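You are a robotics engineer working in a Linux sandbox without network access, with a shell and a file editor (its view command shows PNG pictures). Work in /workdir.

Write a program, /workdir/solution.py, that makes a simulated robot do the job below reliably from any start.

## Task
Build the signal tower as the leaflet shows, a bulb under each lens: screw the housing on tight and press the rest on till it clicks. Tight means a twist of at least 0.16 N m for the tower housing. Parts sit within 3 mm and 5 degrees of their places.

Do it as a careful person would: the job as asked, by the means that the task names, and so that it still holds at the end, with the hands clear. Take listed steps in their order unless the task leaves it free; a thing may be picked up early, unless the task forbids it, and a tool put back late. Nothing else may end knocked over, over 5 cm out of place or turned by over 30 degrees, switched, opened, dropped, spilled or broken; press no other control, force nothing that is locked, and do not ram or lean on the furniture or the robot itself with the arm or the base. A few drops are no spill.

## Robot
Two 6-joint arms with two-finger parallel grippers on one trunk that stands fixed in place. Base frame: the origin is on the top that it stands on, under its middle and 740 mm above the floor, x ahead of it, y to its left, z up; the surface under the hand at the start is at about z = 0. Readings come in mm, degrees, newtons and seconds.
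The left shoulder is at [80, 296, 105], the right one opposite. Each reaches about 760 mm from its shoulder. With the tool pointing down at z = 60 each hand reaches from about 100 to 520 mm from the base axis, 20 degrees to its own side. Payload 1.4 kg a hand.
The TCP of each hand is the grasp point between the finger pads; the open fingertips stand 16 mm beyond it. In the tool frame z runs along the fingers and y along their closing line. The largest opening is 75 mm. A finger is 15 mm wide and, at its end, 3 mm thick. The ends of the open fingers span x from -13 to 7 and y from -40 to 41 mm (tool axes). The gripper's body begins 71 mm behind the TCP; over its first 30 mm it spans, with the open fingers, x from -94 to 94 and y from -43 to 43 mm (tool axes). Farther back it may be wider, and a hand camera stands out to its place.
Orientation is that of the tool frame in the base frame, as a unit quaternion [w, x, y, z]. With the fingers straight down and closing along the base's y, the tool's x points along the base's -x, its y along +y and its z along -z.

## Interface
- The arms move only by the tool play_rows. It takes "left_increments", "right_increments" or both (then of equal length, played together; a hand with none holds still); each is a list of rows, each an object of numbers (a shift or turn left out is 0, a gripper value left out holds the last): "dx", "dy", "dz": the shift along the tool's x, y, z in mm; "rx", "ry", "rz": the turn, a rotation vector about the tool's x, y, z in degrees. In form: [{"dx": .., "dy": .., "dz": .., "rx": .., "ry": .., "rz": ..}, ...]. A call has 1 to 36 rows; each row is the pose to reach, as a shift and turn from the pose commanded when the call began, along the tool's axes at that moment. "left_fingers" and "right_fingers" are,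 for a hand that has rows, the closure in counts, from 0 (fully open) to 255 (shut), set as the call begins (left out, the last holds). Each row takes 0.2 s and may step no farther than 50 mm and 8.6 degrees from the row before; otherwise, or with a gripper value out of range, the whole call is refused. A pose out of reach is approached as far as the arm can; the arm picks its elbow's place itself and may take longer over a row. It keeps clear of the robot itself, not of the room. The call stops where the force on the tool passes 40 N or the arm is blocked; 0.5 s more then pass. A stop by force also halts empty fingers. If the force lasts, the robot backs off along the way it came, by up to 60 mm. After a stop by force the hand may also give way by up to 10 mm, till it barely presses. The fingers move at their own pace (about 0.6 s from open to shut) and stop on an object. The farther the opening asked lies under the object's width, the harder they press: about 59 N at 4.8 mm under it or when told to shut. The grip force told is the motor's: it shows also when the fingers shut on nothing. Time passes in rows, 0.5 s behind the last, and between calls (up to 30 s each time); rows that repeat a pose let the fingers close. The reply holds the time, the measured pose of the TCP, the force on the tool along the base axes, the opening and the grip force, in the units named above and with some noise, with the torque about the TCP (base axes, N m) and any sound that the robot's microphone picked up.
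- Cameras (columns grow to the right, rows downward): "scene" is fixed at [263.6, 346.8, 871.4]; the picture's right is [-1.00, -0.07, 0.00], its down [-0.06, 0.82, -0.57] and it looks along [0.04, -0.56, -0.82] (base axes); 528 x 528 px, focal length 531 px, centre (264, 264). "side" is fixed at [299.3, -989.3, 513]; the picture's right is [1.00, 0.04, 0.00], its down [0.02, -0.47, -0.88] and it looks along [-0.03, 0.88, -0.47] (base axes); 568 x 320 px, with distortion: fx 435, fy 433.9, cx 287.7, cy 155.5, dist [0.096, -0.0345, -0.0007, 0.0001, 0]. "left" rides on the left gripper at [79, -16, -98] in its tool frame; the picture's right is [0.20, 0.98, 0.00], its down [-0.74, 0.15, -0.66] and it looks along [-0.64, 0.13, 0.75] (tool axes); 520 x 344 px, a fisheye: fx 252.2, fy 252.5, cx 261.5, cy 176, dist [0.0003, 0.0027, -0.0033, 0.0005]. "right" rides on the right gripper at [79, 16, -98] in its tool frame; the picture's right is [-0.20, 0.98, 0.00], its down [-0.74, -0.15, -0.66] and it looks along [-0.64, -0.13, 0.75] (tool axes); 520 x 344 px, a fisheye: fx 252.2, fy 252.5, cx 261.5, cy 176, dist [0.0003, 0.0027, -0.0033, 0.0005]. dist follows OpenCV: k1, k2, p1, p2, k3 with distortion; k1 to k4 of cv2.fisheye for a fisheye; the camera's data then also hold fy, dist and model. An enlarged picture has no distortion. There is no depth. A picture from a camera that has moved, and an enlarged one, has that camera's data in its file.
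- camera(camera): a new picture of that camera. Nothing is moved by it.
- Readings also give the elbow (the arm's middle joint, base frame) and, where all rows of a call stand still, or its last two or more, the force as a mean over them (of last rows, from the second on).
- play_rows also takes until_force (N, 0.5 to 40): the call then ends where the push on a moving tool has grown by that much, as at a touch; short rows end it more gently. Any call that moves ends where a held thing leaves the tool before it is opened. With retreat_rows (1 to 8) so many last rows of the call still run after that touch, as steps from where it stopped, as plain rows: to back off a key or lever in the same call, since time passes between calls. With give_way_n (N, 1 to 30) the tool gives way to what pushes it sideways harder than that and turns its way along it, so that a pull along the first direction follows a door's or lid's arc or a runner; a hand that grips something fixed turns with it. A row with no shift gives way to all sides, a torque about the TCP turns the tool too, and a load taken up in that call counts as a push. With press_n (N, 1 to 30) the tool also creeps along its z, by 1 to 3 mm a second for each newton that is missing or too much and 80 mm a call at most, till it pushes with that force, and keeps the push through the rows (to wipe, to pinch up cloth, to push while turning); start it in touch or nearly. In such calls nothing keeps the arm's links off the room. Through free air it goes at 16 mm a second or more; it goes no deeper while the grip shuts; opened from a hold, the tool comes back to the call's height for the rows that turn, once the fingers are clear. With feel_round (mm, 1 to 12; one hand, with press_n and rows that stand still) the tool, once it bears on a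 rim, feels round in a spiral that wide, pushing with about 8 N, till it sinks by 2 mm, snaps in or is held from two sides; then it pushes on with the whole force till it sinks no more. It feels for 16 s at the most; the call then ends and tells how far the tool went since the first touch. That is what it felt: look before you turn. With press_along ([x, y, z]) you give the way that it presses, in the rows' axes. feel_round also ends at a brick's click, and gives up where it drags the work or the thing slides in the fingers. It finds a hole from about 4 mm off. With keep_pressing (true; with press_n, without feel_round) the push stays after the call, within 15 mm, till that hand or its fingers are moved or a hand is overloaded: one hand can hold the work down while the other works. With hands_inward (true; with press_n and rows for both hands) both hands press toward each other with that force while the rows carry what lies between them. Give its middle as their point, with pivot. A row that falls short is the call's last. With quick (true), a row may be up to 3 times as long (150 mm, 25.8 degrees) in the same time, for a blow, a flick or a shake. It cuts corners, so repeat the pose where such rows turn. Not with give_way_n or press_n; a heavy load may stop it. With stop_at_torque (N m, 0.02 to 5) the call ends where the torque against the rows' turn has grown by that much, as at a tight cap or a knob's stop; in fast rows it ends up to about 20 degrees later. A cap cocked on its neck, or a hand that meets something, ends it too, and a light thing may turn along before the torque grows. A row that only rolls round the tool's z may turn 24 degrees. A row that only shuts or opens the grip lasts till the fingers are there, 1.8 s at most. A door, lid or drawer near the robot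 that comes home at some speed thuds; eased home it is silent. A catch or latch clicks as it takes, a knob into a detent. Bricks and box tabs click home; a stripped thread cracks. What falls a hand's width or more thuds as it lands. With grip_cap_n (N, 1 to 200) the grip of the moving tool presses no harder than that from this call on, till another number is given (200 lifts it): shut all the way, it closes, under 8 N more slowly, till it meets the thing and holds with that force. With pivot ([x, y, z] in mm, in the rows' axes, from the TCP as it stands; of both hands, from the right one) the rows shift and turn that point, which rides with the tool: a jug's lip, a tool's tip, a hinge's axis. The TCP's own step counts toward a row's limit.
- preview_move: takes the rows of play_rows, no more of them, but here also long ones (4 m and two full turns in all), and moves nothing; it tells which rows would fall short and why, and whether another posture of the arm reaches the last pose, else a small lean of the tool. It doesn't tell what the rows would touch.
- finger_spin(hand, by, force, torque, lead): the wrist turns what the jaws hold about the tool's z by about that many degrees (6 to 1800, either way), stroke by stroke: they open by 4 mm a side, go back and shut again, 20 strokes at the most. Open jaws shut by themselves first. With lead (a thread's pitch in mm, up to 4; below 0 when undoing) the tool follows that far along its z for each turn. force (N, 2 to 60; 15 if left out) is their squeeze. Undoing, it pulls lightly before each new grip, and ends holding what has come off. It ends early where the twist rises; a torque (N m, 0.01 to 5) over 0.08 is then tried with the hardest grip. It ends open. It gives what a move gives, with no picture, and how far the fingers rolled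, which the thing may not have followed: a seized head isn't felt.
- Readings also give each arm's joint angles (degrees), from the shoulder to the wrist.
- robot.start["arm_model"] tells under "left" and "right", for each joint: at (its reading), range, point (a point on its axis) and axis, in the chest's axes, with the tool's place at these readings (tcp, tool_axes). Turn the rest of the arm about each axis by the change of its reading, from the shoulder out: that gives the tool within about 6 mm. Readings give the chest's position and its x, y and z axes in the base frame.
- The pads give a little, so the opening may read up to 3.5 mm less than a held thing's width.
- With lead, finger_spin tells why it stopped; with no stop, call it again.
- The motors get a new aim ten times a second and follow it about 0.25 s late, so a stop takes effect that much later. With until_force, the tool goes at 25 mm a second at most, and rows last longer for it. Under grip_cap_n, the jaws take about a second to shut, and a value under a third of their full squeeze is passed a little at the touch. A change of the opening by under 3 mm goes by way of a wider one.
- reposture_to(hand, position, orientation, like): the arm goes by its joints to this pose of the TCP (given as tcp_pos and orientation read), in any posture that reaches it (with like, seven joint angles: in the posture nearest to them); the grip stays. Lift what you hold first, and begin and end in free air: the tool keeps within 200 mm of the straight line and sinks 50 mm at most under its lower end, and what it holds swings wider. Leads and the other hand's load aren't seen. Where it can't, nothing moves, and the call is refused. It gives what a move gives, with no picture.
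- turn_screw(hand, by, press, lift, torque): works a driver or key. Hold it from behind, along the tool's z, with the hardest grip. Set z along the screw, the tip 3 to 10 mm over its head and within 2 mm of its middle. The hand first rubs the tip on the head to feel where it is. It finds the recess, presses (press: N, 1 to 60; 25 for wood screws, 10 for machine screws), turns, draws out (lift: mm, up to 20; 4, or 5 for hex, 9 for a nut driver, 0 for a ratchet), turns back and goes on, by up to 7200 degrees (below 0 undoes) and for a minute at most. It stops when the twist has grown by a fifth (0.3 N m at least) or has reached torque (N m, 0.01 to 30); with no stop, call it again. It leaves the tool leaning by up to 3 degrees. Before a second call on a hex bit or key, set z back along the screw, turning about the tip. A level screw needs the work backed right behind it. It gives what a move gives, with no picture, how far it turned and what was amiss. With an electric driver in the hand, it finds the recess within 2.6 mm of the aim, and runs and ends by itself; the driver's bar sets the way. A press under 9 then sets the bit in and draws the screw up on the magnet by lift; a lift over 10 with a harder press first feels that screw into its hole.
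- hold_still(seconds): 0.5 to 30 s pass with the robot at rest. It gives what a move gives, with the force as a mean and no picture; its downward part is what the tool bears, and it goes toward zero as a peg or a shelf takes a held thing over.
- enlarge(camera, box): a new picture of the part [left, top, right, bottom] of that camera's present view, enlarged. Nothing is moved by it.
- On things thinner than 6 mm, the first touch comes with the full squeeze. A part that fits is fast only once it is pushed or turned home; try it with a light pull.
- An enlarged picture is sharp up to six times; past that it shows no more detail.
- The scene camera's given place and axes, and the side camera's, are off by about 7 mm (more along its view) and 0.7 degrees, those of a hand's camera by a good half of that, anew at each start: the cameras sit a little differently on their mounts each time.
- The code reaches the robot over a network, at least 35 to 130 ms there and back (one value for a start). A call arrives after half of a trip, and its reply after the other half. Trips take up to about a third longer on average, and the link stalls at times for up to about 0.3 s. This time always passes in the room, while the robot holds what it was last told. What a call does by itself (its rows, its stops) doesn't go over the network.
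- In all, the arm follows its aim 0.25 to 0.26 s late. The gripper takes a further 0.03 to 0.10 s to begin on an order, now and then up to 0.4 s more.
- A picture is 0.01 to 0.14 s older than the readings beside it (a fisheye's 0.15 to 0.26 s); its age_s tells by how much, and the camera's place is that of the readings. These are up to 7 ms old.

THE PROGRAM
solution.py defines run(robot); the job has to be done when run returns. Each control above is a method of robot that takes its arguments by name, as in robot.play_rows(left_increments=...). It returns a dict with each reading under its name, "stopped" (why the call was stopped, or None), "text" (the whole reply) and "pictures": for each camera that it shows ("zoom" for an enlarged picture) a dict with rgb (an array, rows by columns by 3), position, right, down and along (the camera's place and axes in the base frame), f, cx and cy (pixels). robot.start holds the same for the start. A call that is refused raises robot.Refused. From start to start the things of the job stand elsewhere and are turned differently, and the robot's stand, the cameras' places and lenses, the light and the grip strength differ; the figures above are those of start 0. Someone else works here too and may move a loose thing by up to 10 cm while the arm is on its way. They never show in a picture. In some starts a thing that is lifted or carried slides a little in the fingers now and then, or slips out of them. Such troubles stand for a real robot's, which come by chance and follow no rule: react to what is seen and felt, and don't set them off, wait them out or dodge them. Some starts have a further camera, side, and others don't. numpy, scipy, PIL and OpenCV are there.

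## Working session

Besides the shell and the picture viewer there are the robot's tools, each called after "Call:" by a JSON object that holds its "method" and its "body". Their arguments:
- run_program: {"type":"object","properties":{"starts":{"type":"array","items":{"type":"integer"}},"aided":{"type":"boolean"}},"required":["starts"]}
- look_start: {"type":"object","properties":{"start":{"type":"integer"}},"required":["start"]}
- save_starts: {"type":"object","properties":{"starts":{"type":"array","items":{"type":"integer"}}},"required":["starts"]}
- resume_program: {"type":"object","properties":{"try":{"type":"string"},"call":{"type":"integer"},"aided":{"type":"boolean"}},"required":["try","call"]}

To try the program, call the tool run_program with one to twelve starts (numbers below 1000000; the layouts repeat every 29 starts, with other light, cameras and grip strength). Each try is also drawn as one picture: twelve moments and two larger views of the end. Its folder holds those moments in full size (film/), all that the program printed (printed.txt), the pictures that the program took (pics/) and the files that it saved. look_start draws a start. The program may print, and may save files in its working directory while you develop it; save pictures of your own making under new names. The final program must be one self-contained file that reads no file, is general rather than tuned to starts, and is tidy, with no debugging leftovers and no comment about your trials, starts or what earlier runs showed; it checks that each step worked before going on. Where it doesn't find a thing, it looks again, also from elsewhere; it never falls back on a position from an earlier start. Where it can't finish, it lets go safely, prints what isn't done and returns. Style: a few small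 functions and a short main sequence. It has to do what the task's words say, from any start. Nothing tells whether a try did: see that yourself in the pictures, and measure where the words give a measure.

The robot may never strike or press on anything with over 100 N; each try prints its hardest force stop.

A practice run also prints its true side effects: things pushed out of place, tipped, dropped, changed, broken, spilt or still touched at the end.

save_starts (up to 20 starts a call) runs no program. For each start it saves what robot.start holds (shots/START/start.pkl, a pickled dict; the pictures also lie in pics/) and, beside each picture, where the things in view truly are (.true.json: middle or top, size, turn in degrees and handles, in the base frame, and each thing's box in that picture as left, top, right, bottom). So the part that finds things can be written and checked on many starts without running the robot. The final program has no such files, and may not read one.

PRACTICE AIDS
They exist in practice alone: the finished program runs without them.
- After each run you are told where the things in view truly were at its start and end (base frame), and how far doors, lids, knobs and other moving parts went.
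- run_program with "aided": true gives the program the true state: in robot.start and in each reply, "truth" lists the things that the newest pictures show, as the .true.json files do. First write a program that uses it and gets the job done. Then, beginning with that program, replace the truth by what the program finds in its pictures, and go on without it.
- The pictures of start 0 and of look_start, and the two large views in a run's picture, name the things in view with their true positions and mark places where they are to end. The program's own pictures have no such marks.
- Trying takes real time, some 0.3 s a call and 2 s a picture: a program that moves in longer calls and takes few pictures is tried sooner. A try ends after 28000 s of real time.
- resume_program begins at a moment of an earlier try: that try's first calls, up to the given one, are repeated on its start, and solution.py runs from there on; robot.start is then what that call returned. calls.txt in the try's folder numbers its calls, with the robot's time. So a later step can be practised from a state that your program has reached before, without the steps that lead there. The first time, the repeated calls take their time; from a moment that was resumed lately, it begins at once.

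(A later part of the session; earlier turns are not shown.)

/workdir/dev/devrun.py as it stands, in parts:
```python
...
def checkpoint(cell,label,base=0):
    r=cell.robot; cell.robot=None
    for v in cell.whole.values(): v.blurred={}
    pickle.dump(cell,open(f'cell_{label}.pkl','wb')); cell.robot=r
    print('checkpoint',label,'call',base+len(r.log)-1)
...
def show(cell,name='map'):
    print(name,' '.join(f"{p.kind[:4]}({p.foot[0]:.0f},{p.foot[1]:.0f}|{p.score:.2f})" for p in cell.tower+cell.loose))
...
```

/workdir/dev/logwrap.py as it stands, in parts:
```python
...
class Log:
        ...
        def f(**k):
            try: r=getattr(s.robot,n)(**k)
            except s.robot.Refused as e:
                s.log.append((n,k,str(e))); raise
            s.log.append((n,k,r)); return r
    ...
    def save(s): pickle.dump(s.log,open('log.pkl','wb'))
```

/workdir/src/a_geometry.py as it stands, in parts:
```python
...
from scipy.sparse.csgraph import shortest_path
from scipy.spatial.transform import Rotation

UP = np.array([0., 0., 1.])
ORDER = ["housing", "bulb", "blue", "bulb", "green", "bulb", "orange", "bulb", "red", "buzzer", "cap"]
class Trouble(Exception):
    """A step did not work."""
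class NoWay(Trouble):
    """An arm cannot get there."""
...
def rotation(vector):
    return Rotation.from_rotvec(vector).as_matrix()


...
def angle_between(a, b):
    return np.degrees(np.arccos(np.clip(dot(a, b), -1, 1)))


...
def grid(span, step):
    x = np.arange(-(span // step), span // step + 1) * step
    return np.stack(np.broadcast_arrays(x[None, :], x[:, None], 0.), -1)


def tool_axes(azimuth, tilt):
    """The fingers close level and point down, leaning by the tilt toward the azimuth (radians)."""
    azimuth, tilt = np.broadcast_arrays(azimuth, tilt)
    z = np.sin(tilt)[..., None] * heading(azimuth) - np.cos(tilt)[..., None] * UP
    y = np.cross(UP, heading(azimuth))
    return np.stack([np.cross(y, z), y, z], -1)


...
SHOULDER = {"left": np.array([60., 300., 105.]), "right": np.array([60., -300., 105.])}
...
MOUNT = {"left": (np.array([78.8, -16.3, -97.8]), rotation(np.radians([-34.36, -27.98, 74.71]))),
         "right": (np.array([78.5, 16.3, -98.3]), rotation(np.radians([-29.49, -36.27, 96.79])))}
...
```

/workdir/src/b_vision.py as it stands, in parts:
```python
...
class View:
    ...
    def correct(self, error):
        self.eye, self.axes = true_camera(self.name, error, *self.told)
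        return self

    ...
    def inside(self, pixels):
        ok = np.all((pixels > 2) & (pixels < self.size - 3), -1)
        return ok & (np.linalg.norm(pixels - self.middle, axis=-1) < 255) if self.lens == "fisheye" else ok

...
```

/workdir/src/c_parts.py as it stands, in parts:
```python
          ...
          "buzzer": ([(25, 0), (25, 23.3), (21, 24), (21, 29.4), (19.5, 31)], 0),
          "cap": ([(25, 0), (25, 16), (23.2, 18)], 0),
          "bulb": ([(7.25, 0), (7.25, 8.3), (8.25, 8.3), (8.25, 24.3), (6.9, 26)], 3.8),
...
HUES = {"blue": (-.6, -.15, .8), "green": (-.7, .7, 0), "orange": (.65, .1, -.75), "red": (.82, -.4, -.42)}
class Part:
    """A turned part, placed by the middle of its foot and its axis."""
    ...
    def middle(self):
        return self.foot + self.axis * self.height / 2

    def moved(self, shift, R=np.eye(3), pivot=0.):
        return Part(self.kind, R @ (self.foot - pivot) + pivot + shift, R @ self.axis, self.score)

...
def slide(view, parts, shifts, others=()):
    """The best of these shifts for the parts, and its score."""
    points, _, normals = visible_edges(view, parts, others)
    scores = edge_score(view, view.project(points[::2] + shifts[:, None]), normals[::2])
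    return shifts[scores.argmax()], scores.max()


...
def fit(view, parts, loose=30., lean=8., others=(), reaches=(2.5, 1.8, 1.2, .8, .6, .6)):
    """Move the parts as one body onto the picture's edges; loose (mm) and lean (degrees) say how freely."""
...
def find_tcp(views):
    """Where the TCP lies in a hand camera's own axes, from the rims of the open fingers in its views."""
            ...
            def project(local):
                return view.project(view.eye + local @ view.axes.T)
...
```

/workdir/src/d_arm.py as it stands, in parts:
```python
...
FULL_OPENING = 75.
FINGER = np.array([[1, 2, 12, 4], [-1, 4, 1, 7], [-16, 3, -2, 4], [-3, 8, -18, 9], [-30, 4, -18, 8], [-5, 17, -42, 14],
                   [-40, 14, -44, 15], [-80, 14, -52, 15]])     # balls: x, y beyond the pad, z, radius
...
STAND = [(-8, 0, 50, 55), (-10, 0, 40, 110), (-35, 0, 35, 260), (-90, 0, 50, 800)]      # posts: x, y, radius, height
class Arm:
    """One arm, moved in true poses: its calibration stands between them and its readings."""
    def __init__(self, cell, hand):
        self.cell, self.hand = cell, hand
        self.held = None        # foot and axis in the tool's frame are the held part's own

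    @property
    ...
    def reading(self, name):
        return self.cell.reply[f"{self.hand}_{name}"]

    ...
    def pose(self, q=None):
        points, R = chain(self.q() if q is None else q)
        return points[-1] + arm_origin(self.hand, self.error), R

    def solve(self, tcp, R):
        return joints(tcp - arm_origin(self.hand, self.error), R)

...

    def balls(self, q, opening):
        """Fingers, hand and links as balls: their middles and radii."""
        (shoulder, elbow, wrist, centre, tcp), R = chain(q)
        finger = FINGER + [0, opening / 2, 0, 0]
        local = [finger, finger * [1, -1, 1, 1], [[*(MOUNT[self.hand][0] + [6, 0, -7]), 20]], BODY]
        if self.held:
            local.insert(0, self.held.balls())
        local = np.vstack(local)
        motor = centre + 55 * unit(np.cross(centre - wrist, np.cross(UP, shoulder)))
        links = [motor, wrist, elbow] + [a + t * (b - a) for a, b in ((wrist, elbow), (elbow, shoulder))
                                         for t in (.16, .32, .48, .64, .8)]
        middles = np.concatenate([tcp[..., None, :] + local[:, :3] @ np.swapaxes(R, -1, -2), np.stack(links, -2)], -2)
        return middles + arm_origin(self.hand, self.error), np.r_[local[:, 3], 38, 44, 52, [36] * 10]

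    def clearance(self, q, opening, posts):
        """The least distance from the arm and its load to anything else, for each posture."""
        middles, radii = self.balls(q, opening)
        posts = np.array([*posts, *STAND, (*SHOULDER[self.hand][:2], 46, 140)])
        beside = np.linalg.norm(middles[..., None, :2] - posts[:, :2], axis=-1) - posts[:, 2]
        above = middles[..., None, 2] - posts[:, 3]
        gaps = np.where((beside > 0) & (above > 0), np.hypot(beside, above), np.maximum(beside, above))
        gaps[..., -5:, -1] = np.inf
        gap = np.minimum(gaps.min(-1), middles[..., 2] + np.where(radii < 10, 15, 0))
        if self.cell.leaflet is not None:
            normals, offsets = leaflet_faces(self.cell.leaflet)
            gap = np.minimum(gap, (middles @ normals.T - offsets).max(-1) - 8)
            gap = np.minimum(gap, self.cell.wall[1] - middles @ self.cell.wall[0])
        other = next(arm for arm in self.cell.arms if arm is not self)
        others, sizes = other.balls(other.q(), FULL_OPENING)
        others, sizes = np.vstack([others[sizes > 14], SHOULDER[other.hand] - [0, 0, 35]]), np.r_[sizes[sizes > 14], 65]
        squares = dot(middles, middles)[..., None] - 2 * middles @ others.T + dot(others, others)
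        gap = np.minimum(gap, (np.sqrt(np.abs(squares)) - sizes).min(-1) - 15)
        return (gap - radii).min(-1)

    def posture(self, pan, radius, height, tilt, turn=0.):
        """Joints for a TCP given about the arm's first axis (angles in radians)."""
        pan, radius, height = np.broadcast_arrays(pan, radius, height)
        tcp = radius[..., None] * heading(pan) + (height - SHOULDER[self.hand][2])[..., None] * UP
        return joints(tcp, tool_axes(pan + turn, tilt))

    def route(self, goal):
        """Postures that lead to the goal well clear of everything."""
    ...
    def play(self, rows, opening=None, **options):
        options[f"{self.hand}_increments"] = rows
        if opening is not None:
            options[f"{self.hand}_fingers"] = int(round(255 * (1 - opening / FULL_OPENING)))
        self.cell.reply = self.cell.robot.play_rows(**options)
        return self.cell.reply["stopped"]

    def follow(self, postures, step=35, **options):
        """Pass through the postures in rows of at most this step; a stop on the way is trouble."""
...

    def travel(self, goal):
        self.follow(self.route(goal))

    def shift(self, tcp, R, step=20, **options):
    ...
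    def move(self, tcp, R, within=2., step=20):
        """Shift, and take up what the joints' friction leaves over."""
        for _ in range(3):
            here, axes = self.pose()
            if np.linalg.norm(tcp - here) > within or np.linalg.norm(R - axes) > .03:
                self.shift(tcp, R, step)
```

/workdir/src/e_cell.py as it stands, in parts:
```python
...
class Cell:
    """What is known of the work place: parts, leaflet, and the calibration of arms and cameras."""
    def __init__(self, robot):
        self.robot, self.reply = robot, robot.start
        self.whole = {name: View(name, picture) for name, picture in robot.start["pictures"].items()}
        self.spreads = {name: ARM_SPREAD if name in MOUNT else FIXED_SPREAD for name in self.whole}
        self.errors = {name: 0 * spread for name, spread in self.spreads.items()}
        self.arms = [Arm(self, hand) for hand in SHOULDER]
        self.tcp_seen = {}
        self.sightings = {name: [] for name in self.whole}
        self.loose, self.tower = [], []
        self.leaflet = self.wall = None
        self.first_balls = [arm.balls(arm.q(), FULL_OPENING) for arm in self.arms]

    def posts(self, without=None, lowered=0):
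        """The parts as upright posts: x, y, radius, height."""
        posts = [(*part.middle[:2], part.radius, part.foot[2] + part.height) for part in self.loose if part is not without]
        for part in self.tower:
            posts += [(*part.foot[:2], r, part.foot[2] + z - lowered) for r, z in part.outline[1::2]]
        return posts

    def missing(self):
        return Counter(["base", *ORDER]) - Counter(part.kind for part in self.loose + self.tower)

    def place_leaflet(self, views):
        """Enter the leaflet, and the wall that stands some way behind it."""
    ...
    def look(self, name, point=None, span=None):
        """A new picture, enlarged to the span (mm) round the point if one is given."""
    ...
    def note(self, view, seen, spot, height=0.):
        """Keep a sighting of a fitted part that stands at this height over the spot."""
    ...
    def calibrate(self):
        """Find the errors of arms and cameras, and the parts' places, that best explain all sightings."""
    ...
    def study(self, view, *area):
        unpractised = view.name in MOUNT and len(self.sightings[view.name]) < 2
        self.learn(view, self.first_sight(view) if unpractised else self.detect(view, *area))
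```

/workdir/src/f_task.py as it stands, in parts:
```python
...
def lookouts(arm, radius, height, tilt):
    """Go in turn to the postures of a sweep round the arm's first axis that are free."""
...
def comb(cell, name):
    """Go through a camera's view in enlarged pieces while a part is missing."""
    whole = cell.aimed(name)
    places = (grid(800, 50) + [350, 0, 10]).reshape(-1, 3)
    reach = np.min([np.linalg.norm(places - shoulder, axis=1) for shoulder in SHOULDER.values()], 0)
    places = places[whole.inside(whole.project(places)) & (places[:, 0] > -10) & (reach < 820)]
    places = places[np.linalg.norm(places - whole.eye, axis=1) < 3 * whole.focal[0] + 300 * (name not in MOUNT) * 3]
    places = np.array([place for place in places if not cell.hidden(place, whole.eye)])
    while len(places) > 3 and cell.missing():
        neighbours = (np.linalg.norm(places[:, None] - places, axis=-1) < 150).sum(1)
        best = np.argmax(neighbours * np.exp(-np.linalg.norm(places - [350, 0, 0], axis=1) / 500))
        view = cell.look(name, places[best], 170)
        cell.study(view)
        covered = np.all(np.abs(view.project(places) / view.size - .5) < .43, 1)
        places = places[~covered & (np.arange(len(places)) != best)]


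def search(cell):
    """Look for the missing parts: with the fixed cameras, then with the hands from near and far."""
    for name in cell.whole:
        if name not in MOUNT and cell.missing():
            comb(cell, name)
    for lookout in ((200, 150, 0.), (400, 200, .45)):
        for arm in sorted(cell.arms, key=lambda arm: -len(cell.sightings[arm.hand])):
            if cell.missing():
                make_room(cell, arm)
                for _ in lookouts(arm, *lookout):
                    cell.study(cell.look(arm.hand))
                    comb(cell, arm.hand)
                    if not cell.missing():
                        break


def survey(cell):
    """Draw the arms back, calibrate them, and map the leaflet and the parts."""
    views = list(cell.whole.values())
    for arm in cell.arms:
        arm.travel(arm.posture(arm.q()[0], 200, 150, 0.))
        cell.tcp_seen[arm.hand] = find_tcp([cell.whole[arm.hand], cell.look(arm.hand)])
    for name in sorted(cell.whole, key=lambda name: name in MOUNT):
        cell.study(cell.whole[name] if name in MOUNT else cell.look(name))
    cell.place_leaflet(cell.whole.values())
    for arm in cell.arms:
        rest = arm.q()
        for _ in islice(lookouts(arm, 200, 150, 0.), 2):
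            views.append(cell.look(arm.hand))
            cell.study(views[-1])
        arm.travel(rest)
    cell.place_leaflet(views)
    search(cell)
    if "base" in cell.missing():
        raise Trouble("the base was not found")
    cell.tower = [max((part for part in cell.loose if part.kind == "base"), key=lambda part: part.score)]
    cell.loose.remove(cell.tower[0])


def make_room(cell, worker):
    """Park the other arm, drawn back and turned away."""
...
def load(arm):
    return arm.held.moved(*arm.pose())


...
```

```bash
cd /workdir; python3 - <<'E'
p='/workdir/src/c_parts.py'; s=open(p).read()
s=s.replace('([(25, 0), (25, 16), (23.2, 18)], 0)','([(25, 0), (25, 15.4), (23.3, 17.8)], 0)')
open(p,'w').write(s)

p='/workdir/src/d_arm.py'; s=open(p).read()
s=s.replace('''        self.held = None        # foot and axis in the tool's frame are the held part's own
''','''        self.held = None        # the part in the fingers, placed in the tool's frame
        self.rest = self.posture(self.q()[0], 200, 150, 0.)

    @property
    def other(self):
        return next(arm for arm in self.cell.arms if arm is not self)
''')
s=s.replace('''    def balls(self, q, opening):''','''    def load(self):
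        return self.held.moved(*self.pose())

    def hold(self, part):
        tcp, R = self.pose()
        self.held = part.moved(-R.T @ tcp, R.T)

    def balls(self, q, opening, loaded=False):''')
s=s.replace("        if self.held:\n            local.insert","        if loaded:\n            local.insert")
s=s.replace('''    def clearance(self, q, opening, posts):
        """The least distance from the arm and its load to anything else, for each posture."""
        middles, radii = self.balls(q, opening)''','''    def clearance(self, q, opening, posts, planning=False):
        """The least distance to anything else in each posture; a plan takes the other arm to be at rest."""
        middles, radii = self.balls(q, opening, self.held and not planning)''')
s=s.replace('''        other = next(arm for arm in self.cell.arms if arm is not self)
        others, sizes = other.balls(other.q(), FULL_OPENING)
''','''        other = self.other
        others, sizes = other.balls(other.rest if planning else other.q(), FULL_OPENING)
''')
s=s.replace('''        self.cell.reply = self.cell.robot.play_rows(**options)
        return self.cell.reply["stopped"]
''','''        return self.cell.act("play_rows", **options)
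''')
s=s.replace('''    def travel(self, goal):
        self.follow(self.route(goal))
''','''    def travel(self, goal, **options):
        if np.abs(goal - self.q()).max() > .02 or options:
            self.follow(self.route(goal), **options)
''')
s+='''
    def rise(self, height):
        tcp, R = self.pose()
        self.shift(tcp + height * UP, R)

    def press(self, force, rows=8, **options):
        """Creep straight down till the tool pushes with this force."""
        return self.play([{}] * rows, press_n=force, press_along=(-UP @ self.pose()[1]).tolist(), **options)
'''
open(p,'w').write(s)

p='/workdir/src/e_cell.py'; s=open(p).read()
a=s.index('    def posts('); b=s.index('    def missing(')
s=s[:a]+'''    def act(self, control, **options):
        """Make a move, note what is heard, and tell why it stopped."""
        self.reply = getattr(self.robot, control)(**options)
        self.heard += "".join(line for line in self.reply["text"].splitlines() if line.startswith("heard"))
        return self.reply["stopped"]

    def posts(self, without=None, tower=None):
        """What stands on the table, as upright posts: x, y, radius, height."""
        posts = [(*part.middle[:2], part.radius, part.foot[2] + part.height) for part in self.loose if part is not without]
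        for part in self.tower if tower is None else tower:
            posts += [(*part.foot[:2], r, part.foot[2] + z) for r, z in part.outline[1::2]]
        return posts + [(x, y, 12, 10) for x, y, _ in self.rack]

    def map_ground(self, views):
        """Tell the bare grey table from the blue rack and from what lies beyond the table's edge."""
        places = (grid(660, 15) + [380, 0, 5]).reshape(-1, 3)
        count, hue = 1e-6, 0
        for view in views:
            pixels = view.correct(self.errors[view.name]).project(places)
            colours = view.colours(pixels)
            seen = view.inside(pixels) & (colours.max(1) > np.log(65))
            count, hue = count + seen, hue + seen[:, None] * (colours - colours.mean(1, keepdims=True))
        hue = hue / count[:, None]
        hue -= np.median(hue[count > 2], 0)
        self.cluttered = places[(count < 1) | (np.linalg.norm(hue, axis=1) > .15)]
        blue = places[hue @ HUES["blue"] > .45]
        self.rack = [place for place in blue if all(np.linalg.norm(place - p.foot) > 38 for p in self.loose)]

'''+s[b:]
s=s.replace('''        self.leaflet = self.wall = None
''','''        self.leaflet = self.wall = self.cluttered = None
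        self.rack, self.heard = [], ""
''')
s=s.replace('''        self.arms = [Arm(self, hand) for hand in SHOULDER]
''','''        self.arms = [Arm(self, hand) for hand in SHOULDER]
''')
open(p,'w').write(s)

p='/workdir/src/f_task.py'; s=open(p).read()
s=s[:s.index('def survey(cell)')]
s=s.replace("                make_room(cell, arm)\n","                arm.other.travel(arm.other.rest)\n")
s=s.replace("< 3 * whole.focal[0] + 300 * (name not in MOUNT) * 3]","< 4 * whole.focal[0]]")
s+='''def choose_rest(arm):
    """Let the arm rest as far outward as the room allows."""
    for pan in np.radians([50, 25]) * np.sign(SHOULDER[arm.hand][1]):
        q = arm.posture(pan, 200, 150, 0.)
        if arm.cell.leaflet is not None and arm.clearance(np.linspace(arm.rest, q, 8), FULL_OPENING, []).min() > 20:
            arm.rest = q
            return


def survey(cell):
    """Draw the arms back, calibrate them, and map the leaflet and the parts."""
    firsts = dict(cell.whole)
    for arm in cell.arms:
        arm.travel(arm.rest)
    views = [cell.look(name) for name in sorted(cell.whole, key=lambda name: name in MOUNT)]
    cell.tcp_seen = {hand: find_tcp([firsts[hand], cell.whole[hand]]) for hand in MOUNT}
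    for view in views:
        cell.study(view)
    cell.place_leaflet(views)
    for arm in cell.arms:
        for _ in islice(lookouts(arm, 200, 150, 0.), 2):
            views.append(cell.look(arm.hand))
            cell.study(views[-1])
        choose_rest(arm)
        arm.travel(arm.rest)
    cell.place_leaflet(views + [firsts[hand] for hand in MOUNT])
    search(cell)
    if "base" in cell.missing():
        raise Trouble("the base was not found")
    cell.tower = [max((part for part in cell.loose if part.kind == "base"), key=lambda part: part.score)]
    cell.loose = [part for part in cell.loose if part.kind != "base"]
    cell.map_ground(views)
'''
open(p,'w').write(s)
E
cat > src/g_plan.py <<'E'

# ---------------------------------------------------------------- choosing grips

TIP = np.array([0., 0., 12.])       # the point between the fingertips that a part's axis runs through
GRIP_HEIGHT = {"housing": 20, "cap": 7, "buzzer": 12}
SOCKET_DEPTH = 6.3
TILTS = np.radians([22, 28, 15, 35, 8, 0, 42, 48])
AZIMUTHS = np.radians(np.arange(0, 360, 10))


def gape(part):
    return min(2 * part.radius + 22, FULL_OPENING)


def grip_point(part):
    return part.foot + GRIP_HEIGHT.get(part.kind, 16) * UP


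def seat(tower, kind):
    """A part of this kind in its place on top of the tower."""
    top = [part for part in tower if part.kind != "bulb"][-1]
    return Part(kind, top.foot + top.axis * (top.height - SOCKET_DEPTH if kind == "bulb" else top.outline[2, 1]), top.axis)


def headroom(part):
    """How far the hand rises to get its fingertips well over the part."""
    return part.height - (grip_point(part) - part.foot)[2] + 22


def stance(arm, part, tilt, posts):
    """The best way for the hand to come down on a part: its merit and the tool's axes."""
    R = tool_axes(AZIMUTHS, tilt)
    q = arm.solve(grip_point(part) - R @ TIP + np.linspace(0, headroom(part), 3)[:, None, None] * UP, R)
    leeway = arm.leeway(q).min(0)
    free = np.flatnonzero(leeway > 0)
    if not len(free):
        return -np.inf, None
    gaps = arm.clearance(q[:, free], gape(part), posts, planning=True).min(0)
    merits = -40 / np.maximum(gaps, .01) - 15 / leeway[free] - 2 * q[0, free, 5] ** 2 - 8 * (tilt - TILTS[0]) ** 2
    merits[gaps < 2.5] = -np.inf
    return merits.max(), R[free[merits.argmax()]]


def grips(cell, part, target, posts, tilts):
    """The ways to move a part to a target, best first: merit, arm and tilt."""
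    ways = []
    for arm in cell.arms:
        for tilt in tilts:
            merit = stance(arm, part, tilt, posts)[0]
            if merit > -np.inf:
                ways.append((merit + stance(arm, target, tilt, posts if target.foot[2] < 1 else cell.posts(part, []))[0],
                             arm, tilt))
    return sorted((way for way in ways if way[0] > -np.inf), key=lambda way: -way[0])


def grips_for_tower(cell, part, tower, without=None):
    """The ways to put a part straight on this tower; the housing is held from straight above, to be spun."""
    tilts = [0.] if part.kind == "housing" else TILTS[TILTS < np.radians(40)]
    return grips(cell, part, seat(tower, part.kind), cell.posts(without or part, tower), tilts)


def free_spots(cell, part):
    """Places of bare table with room round them, the nearest and roomiest first."""
    spots = (grid(480, 30) + [330, 0, 0]).reshape(-1, 3)
    spots = spots[cKDTree(cell.cluttered).query(spots)[0] > part.radius + 20]
    spots = spots[np.linalg.norm(spots - cell.tower[0].foot, axis=1) > 135]
    posts = np.array([*cell.posts(part), *STAND[:2], *[(*at[:2], 90, 0) for at in SHOULDER.values()]])
    room = (np.linalg.norm(spots[:, None, :2] - posts[:, :2], axis=-1) - posts[:, 2]).min(1) - part.radius
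    order = np.argsort(np.linalg.norm(spots - part.foot, axis=1) - 4 * np.minimum(room, 60))
    return spots[order[room[order] > 22]]


def ferry_plan(cell, part, tower):
    """Arm, tilt and a spot on the table from which the part can be put on this tower."""
    plans = []
    for spot in free_spots(cell, part):
        target = Part(part.kind, spot)
        onward = grips_for_tower(cell, target, tower, part)
        ways = onward and grips(cell, part, target, cell.posts(part), TILTS)
        if ways:
            plans.append((ways[0][0] + onward[0][0] - len(plans) / 4, *ways[0][1:], target))
        if len(plans) == 8:
            break
    if not plans:
        raise NoWay(f"the {part.kind} at {part.foot[:2].round()} is out of reach")
    return max(plans, key=lambda plan: plan[0])[1:]


def hinders_spin(cell, part):
    """Whether the hand would brush the part as it turns the housing."""
    R = tool_axes(AZIMUTHS, 0.)
    finger = FINGER + [0, FULL_OPENING / 2, 0, 0]
    height = grip_point(seat(cell.tower, "housing"))[2] - 4 + TIP[2] - finger[:, 2]
    beside = np.linalg.norm(part.foot - cell.tower[0].foot) - part.radius - np.hypot(finger[:, 0], finger[:, 1])
    return np.any(np.hypot(np.maximum(beside, 0), np.maximum(height - part.height, 0)) < finger[:, 3] + 3)


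def in_turn(cell, kind):
    """The loose parts of a kind; those near the tower go first, before it grows in their way."""
    parts = sorted((part for part in cell.loose if part.kind == kind), key=lambda part: -part.score)
    wanted = ORDER[len(cell.tower) - 1:].count(kind)
    return sorted(parts[:wanted], key=lambda part: np.linalg.norm(part.foot - cell.tower[0].foot))
E
sed -i '/^    R = tool_axes(AZIMUTHS, 0.)$/d' src/g_plan.py
sed -i 's/^from scipy.spatial.transform import Rotation/from scipy.spatial import cKDTree\nfrom scipy.spatial.transform import Rotation/' src/a_geometry.py
cat > src/h_steps.py <<'E'

# ---------------------------------------------------------------- handling the parts

def sight(cell, arm, part, span):
    """The part as the hand's camera shows it within the span of where it should be, or None."""
    view = cell.look(arm.hand, part.middle, 60)
    shift = slide(view, [part], grid(span, span / 10).reshape(-1, 3))[0]
    (seen,), score = fit(view, [part.moved(shift)], 20, 3)
    print("  sight", part.kind, seen.foot - part.foot, round(score, 2))
    return (view, seen) if score > .42 else None


def fetch(cell, arm, part, tilt):
    """Take a part from the table."""
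    arm.other.travel(arm.other.rest)
    R, above = stance(arm, part, tilt, cell.posts(part))[1], headroom(part) * UP
    arm.travel(arm.solve(grip_point(part) - R @ TIP + above, R), opening=gape(part))
    sighting = sight(cell, arm, part, 15)
    if not sighting:
        cell.loose.remove(part)
        raise Trouble(f"the {part.kind} is no longer where it was")
    cell.note(*sighting, part)
    cell.calibrate()
    arm.move(grip_point(part) - R @ TIP + above, R, 3)
    arm.move(grip_point(part) - R @ TIP, R, 1.5, 10)
    sight(cell, arm, part, 4)
    cell.loose.remove(part)
    arm.play([{}] * 3, opening=0)
    arm.hold(part)
    check_grip(arm)
    arm.rise(headroom(part))
    inspect_load(arm, cell.look(arm.hand, arm.load().middle, 55))


def check_grip(arm):
    if abs(arm.reading("opening") - 2 * arm.held.radius + 1) > 4:
        raise Trouble(f"the {arm.held.kind} is not in the fingers")


def inspect_load(arm, view, others=()):
    """Measure how the held part sits in the fingers."""
    check_grip(arm)
    part = arm.load()
    part = part.moved(slide(view, [part], grid(8, 1).reshape(-1, 3) @ arm.pose()[1][:, [0, 2, 1]].T, others)[0])
    (part,), score = fit(view, [part], 4, 5, others)
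    arm.hold(part)
    print("  held", arm.held.foot, arm.held.axis, round(score, 2), arm.reading("opening"))


def let_go(arm):
    """Open the fingers and lift them clear of the part."""
    part, arm.held = arm.held, None
    arm.play([{}] * 3, opening=gape(part))
    arm.rise(headroom(part))


def upright_at(arm, foot):
    """The tool's pose that brings the held part upright to this place."""
    (tcp, R), part = arm.pose(), arm.load()
    turn = rotation(np.cross(part.axis, UP))
    return foot + turn @ (tcp - part.foot), turn @ R


def carry(cell, arm, target, height):
    """Bring the held part this high above its target."""
    posts = cell.posts() if target.foot[2] < 1 else cell.posts(tower=[])
    R = stance(arm, target, np.arccos(-arm.held.axis[2]), posts)[1]
    if R is None:
        raise NoWay(f"the {arm.hand} hand cannot bring the {target.kind} there")
    R = rotation(np.cross(R @ arm.held.axis, UP)) @ R
    arm.travel(arm.solve(target.foot + height * UP - R @ arm.held.foot, R))


def set_down(cell, arm, target):
    """Stand the held part on the table."""
    carry(cell, arm, target, 25)
    inspect_load(arm, cell.look(arm.hand, arm.load().middle, 55))
    arm.shift(*upright_at(arm, target.foot + 6 * UP))
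    arm.press(3)
    cell.loose.append(Part(target.kind, arm.load().foot * [1, 1, 0], UP, 1.))
    let_go(arm)


def see_seat(cell, arm, span=3, learn=False):
    """Measure the held part and the top of the tower in one picture; gives the held part's seat as seen."""
    top = cell.tower[-2:]
    view = cell.look(arm.hand, (arm.load().middle + top[-1].middle) / 2, 65)
    inspect_load(arm, view, top)
    shift = slide(view, top, grid(span, span / 6).reshape(-1, 3), [arm.load()])[0]
    seen, score = fit(view, [part.moved(shift) for part in top], 3, 1, [arm.load()])
    print("  tower", seen[-1].foot - top[-1].foot, seen[-1].axis, round(score, 2))
    if score < .35:
        raise Trouble("the top of the tower does not show")
    target = seat(seen, arm.held.kind)
    if learn:
        widest = max((-1, 0), key=lambda i: top[i].radius)
        cell.note(view, seen[widest], cell.tower[0], top[widest].foot[2])
    return target


def align(cell, arm, gap, within):
    """Steer the held part by sight until it hangs upright over its seat, this far above it."""
    for _ in range(4):
        goal = see_seat(cell, arm).foot + gap * UP
        miss = goal - arm.load().foot
        print("  miss", miss, round(angle_between(arm.load().axis, UP), 1))
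        if np.hypot(*miss[:2]) < within and abs(miss[2]) < 3 and angle_between(arm.load().axis, UP) < 2.5:
            return
        arm.shift(*upright_at(arm, goal), 8)


def bring_to_tower(cell, arm):
    """Bring the held part to just above where it begins to engage."""
    target = seat(cell.tower, arm.held.kind)
    top = cell.tower[-1].foot[2] + cell.tower[-1].height - target.foot[2]
    carry(cell, arm, target, top + 15)
    target = see_seat(cell, arm, 9, learn=True)
    if np.hypot(*(target.foot - arm.load().foot)[:2]) > 3:
        arm.shift(*upright_at(arm, target.foot + (top + 12) * UP))
    gap = 16 if target.kind == "housing" else 11
    arm.shift(*upright_at(arm, target.foot + gap * UP), 10)
    cell.calibrate()
    align(cell, arm, gap, 1.2)


def click_on(cell, arm):
    """Press the held part home."""
    cell.heard = ""
    arm.press(9, 12)
    print("  pressed", cell.heard, arm.reading("force"), arm.load().foot - seat(cell.tower, arm.held.kind).foot)
    if "snap" not in cell.heard:
        arm.press(14, feel_round=3)
        print("  felt", cell.heard, arm.reading("force"), arm.load().foot - seat(cell.tower, arm.held.kind).foot)
    if "snap" not in cell.heard:
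        raise Trouble(f"the {arm.held.kind} did not click")
    print("  snapped", -see_seat(cell, arm).foot + arm.load().foot)


def screw_on(cell, arm):
    """Set the housing on the thread and spin it tight."""
    arm.press(5, 12)
    print("  on thread", -see_seat(cell, arm).foot + arm.load().foot)
    for _ in range(3):
        stopped = cell.act("finger_spin", hand=arm.hand, by=900, lead=2, torque=.3, force=25)
        print("  spun", stopped, cell.reply["text"].splitlines()[-3:], arm.load().foot - seat(cell.tower, "housing").foot)
        if stopped:
            break
    if "twist" not in str(stopped):
        raise Trouble("the housing did not get tight")


def recover(cell):
    """After trouble: rise, with the part if it is still held."""
    for arm in cell.arms:
        try:
            if arm.held:
                check_grip(arm)
        except Trouble:
            arm.held = None
            arm.play([{}] * 3, opening=FULL_OPENING)
        if np.abs(arm.q() - arm.rest).max() > .1:
            with suppress(Trouble):
                arm.rise(30)


def ferry(cell, part, tower):
    arm, tilt, target = ferry_plan(cell, part, tower)
    print("ferry", part.kind, part.foot, target.foot, arm.hand, round(np.degrees(tilt)))
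    fetch(cell, arm, part, tilt)
    set_down(cell, arm, target)


def clear_site(cell):
    """Move aside the parts that the screwing hand would brush, or that the tower would block."""
    tower, waiting = cell.tower[:1], {kind: in_turn(cell, kind) for kind in ORDER}
    for kind in ORDER:
        part = waiting[kind].pop(0) if waiting[kind] else None
        if part and kind != "housing":
            blocked = not any(stance(arm, part, tilt, cell.posts(part, tower))[0] > -12 for arm in cell.arms for tilt in TILTS)
            near = np.linalg.norm(part.foot - tower[0].foot) < 180
            if hinders_spin(cell, part) or blocked and near:
                ferry(cell, part, tower)
        tower = tower + [seat(tower, kind)]


def take(cell, kind):
    """Get a part of this kind into a hand that can put it on the tower."""
    while not any(arm.held for arm in cell.arms):
        if kind in cell.missing():
            search(cell)
        parts = in_turn(cell, kind)
        if not parts:
            raise NoWay(f"no {kind} was found")
        for part in parts:
            ways = grips_for_tower(cell, part, cell.tower)
            if ways:
                print("take", kind, part.foot, ways[0][1].hand, round(np.degrees(ways[0][2])), round(ways[0][0], 1))
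                fetch(cell, ways[0][1], part, ways[0][2])
                break
        else:
            ferry(cell, parts[0], cell.tower)
    return next(arm for arm in cell.arms if arm.held)


def add(cell, kind):
    """Put the next part on the tower."""
    arm = take(cell, kind)
    bring_to_tower(cell, arm)
    (screw_on if kind == "housing" else click_on)(cell, arm)
    cell.tower.append(seat(cell.tower, kind))
    let_go(arm)


def persist(cell, step, *arguments):
    """Do a step, and try it again after trouble."""
    for tries_left in reversed(range(5)):
        try:
            return step(cell, *arguments)
        except Trouble as trouble:
            print(f"trouble: {trouble}")
            recover(cell)
            if not tries_left:
                raise


def run(robot):
    cell = Cell(robot)
    try:
        survey(cell)
        persist(cell, clear_site)
        for kind in ORDER:
            persist(cell, add, kind)
        print("The tower is built.")
    except Trouble as trouble:
        print(f"Not done: {', '.join(ORDER[max(len(cell.tower) - 1, 0):])} ({trouble}).")
    for arm in cell.arms:
        with suppress(Trouble):
            arm.travel(arm.rest)
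E
cat >> dev/devrun.py <<'E'
_run=run; _add=add; _survey=survey
T0=time.time()
def survey(cell):
    _survey(cell); show(cell); print('survey time',round(time.time()-T0),'rack',len(cell.rack)); checkpoint(cell,'00')
def add(cell,kind):
    print('==',kind,'t',round(time.time()-T0),'call',len(cell.robot.log)-1)
    _add(cell,kind); checkpoint(cell,f'{len(cell.tower)-1:02}')
def run(robot):
    robot=Log(robot); out=sys.stdout; sys.stdout=f=open('out.txt','w',buffering=1)
    try: _run(robot)
    finally:
        sys.stdout=out; f.close(); robot.save()
        L=open('out.txt').read().splitlines()
        print('\n'.join([l for l in L if l.startswith(('trouble','Not done','The tower','ferry'))][-8:]),f'[{time.time()-T0:.0f}s]')
E
cat > solution.py <<'E'
import sys; sys.path.insert(0,'/workdir/dev')
from devrun import *
E
python3 -c "
import sys; sys.path.insert(0,'dev'); import devrun"
```

```text
(no output)
```

Call:
{"method": "run_program", "body": {"starts": [14,2], "aided": true}}

```text
start 14: the program ran to its end; ended at 529 s after 257 calls; force stops 0; side effects: none; picture: runs/016_start14/film.png
truly, at the start (base frame, mm): tower housing middle [249.0, 247.0, 21.0], turned -4.0 degrees; led bulb middle [610.0, 313.0, 13.0], turned -157.0 degrees; lens middle [207.0, 48.0, 21.0], turned 125.0 degrees; led bulb middle [445.0, 291.0, 13.0], turned 76.0 degrees; lens middle [503.0, 223.0, 21.0], turned -176.0 degrees; led bulb middle [370.0, 498.0, 13.0], turned -165.0 degrees; lens middle [296.0, 162.0, 21.0], turned 82.0 degrees; led bulb middle [608.0, 258.0, 13.0], turned -22.0 degrees; lens middle [694.0, 341.0, 21.0], turned 160.0 degrees; buzzer middle [264.0, 366.0, 16.0], turned 177.0 degrees; tower cap middle [639.0, 413.0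, 10.0], turned -175.0 degrees; leaflet middle [590.0, 37.0, 133.0], turned -138.0 degrees
truly, at the end (base frame, mm): tower housing middle [354.0, 212.0, 29.0], turned -10.0 degrees; led bulb middle [354.0, 212.0, 124.0], turned -177.0 degrees; lens middle [354.0, 212.0, 63.0], turned 165.0 degrees; led bulb middle [354.0, 212.0, 56.0], turned 76.0 degrees; lens middle [354.0, 212.0, 97.0], turned -166.0 degrees; led bulb middle [354.0, 212.0, 158.0], turned 145.0 degrees; lens middle [354.0, 212.0, 131.0], turned 91.0 degrees; led bulb middle [354.0, 212.0, 90.0], turned -42.0 degrees; lens middle [354.0, 212.0, 166.0], turned 140.0 degrees; buzzer middle [354.0, 212.0, 195.0], turned 138.0 degrees; tower cap middle [354.0, 212.0, 213.0], turned 155.0 degrees
ferry orange [300.64 162.47   0.  ] [330.  60.   0.] right 22
ferry red [697.71 341.7    0.  ] [600. 300.   0.] left 48
trouble: the cap did not click
The tower is built. [1106s]

start 2: the program ran to its end; ended at 482 s after 185 calls; force stops 0; side effects: tower bulb3 is still touched; picture: runs/016_start2/film.png
truly, at the start (base frame, mm): tower housing middle [389.0, -217.0, 21.0], turned 51.0 degrees; led bulb middle [294.0, 9.0, 13.0], turned 64.0 degrees; lens middle [301.0, -148.0, 21.0], turned -161.0 degrees; led bulb middle [407.0, 133.0, 13.0], turned -80.0 degrees; lens middle [174.0, 452.0, 21.0], turned 77.0 degrees; led bulb middle [350.0, 374.0, 13.0], turned 67.0 degrees; lens middle [179.0, -169.0, 21.0], turned 53.0 degrees; led bulb middle [79.0, 150.0, 13.0], turned -73.0 degrees; lens middle [196.0, 132.0, 21.0], turned 90.0 degrees; buzzer middle [351.0, 224.0, 16.0], turned 129.0 degrees; tower cap middle [260.0, 445.0, 10.0], turned 12.0 degrees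; leaflet middle [588.0, 49.0, 133.0], turned -94.0 degrees
truly, at the end (base frame, mm): tower housing middle [300.0, 100.0, 29.0], turned 144.0 degrees; led bulb middle [300.0, 100.0, 56.0], turned 75.0 degrees; lens middle [300.0, 100.0, 63.0], turned -142.0 degrees; led bulb middle [300.0, 100.0, 90.0], turned -90.0 degrees; lens middle [300.0, 100.0, 97.0], turned 16.0 degrees; led bulb middle [350.0, 374.0, 13.0], turned 67.0 degrees; lens middle [179.0, -169.0, 21.0], turned 53.0 degrees; led bulb middle [173.0, -451.0, 150.0], turned 138.0 degrees; lens middle [196.0, 132.0, 21.0], turned 90.0 degrees; buzzer middle [351.0, 224.0, 16.0], turned 129.0 degrees; tower cap middle [260.0, 445.0, 10.0], turned 12.0 degrees
trouble: the housing is no longer where it was
ferry housing [ 353.25 -180.93    0.  ] [210. -30.   0.] right 22
trouble: the bulb did not click
trouble: the bulb did not click
trouble: the bulb did not click
trouble: the bulb did not click
trouble: the bulb did not click
Not done: bulb, orange, bulb, red, buzzer, cap (the bulb did not click). [999s]
```

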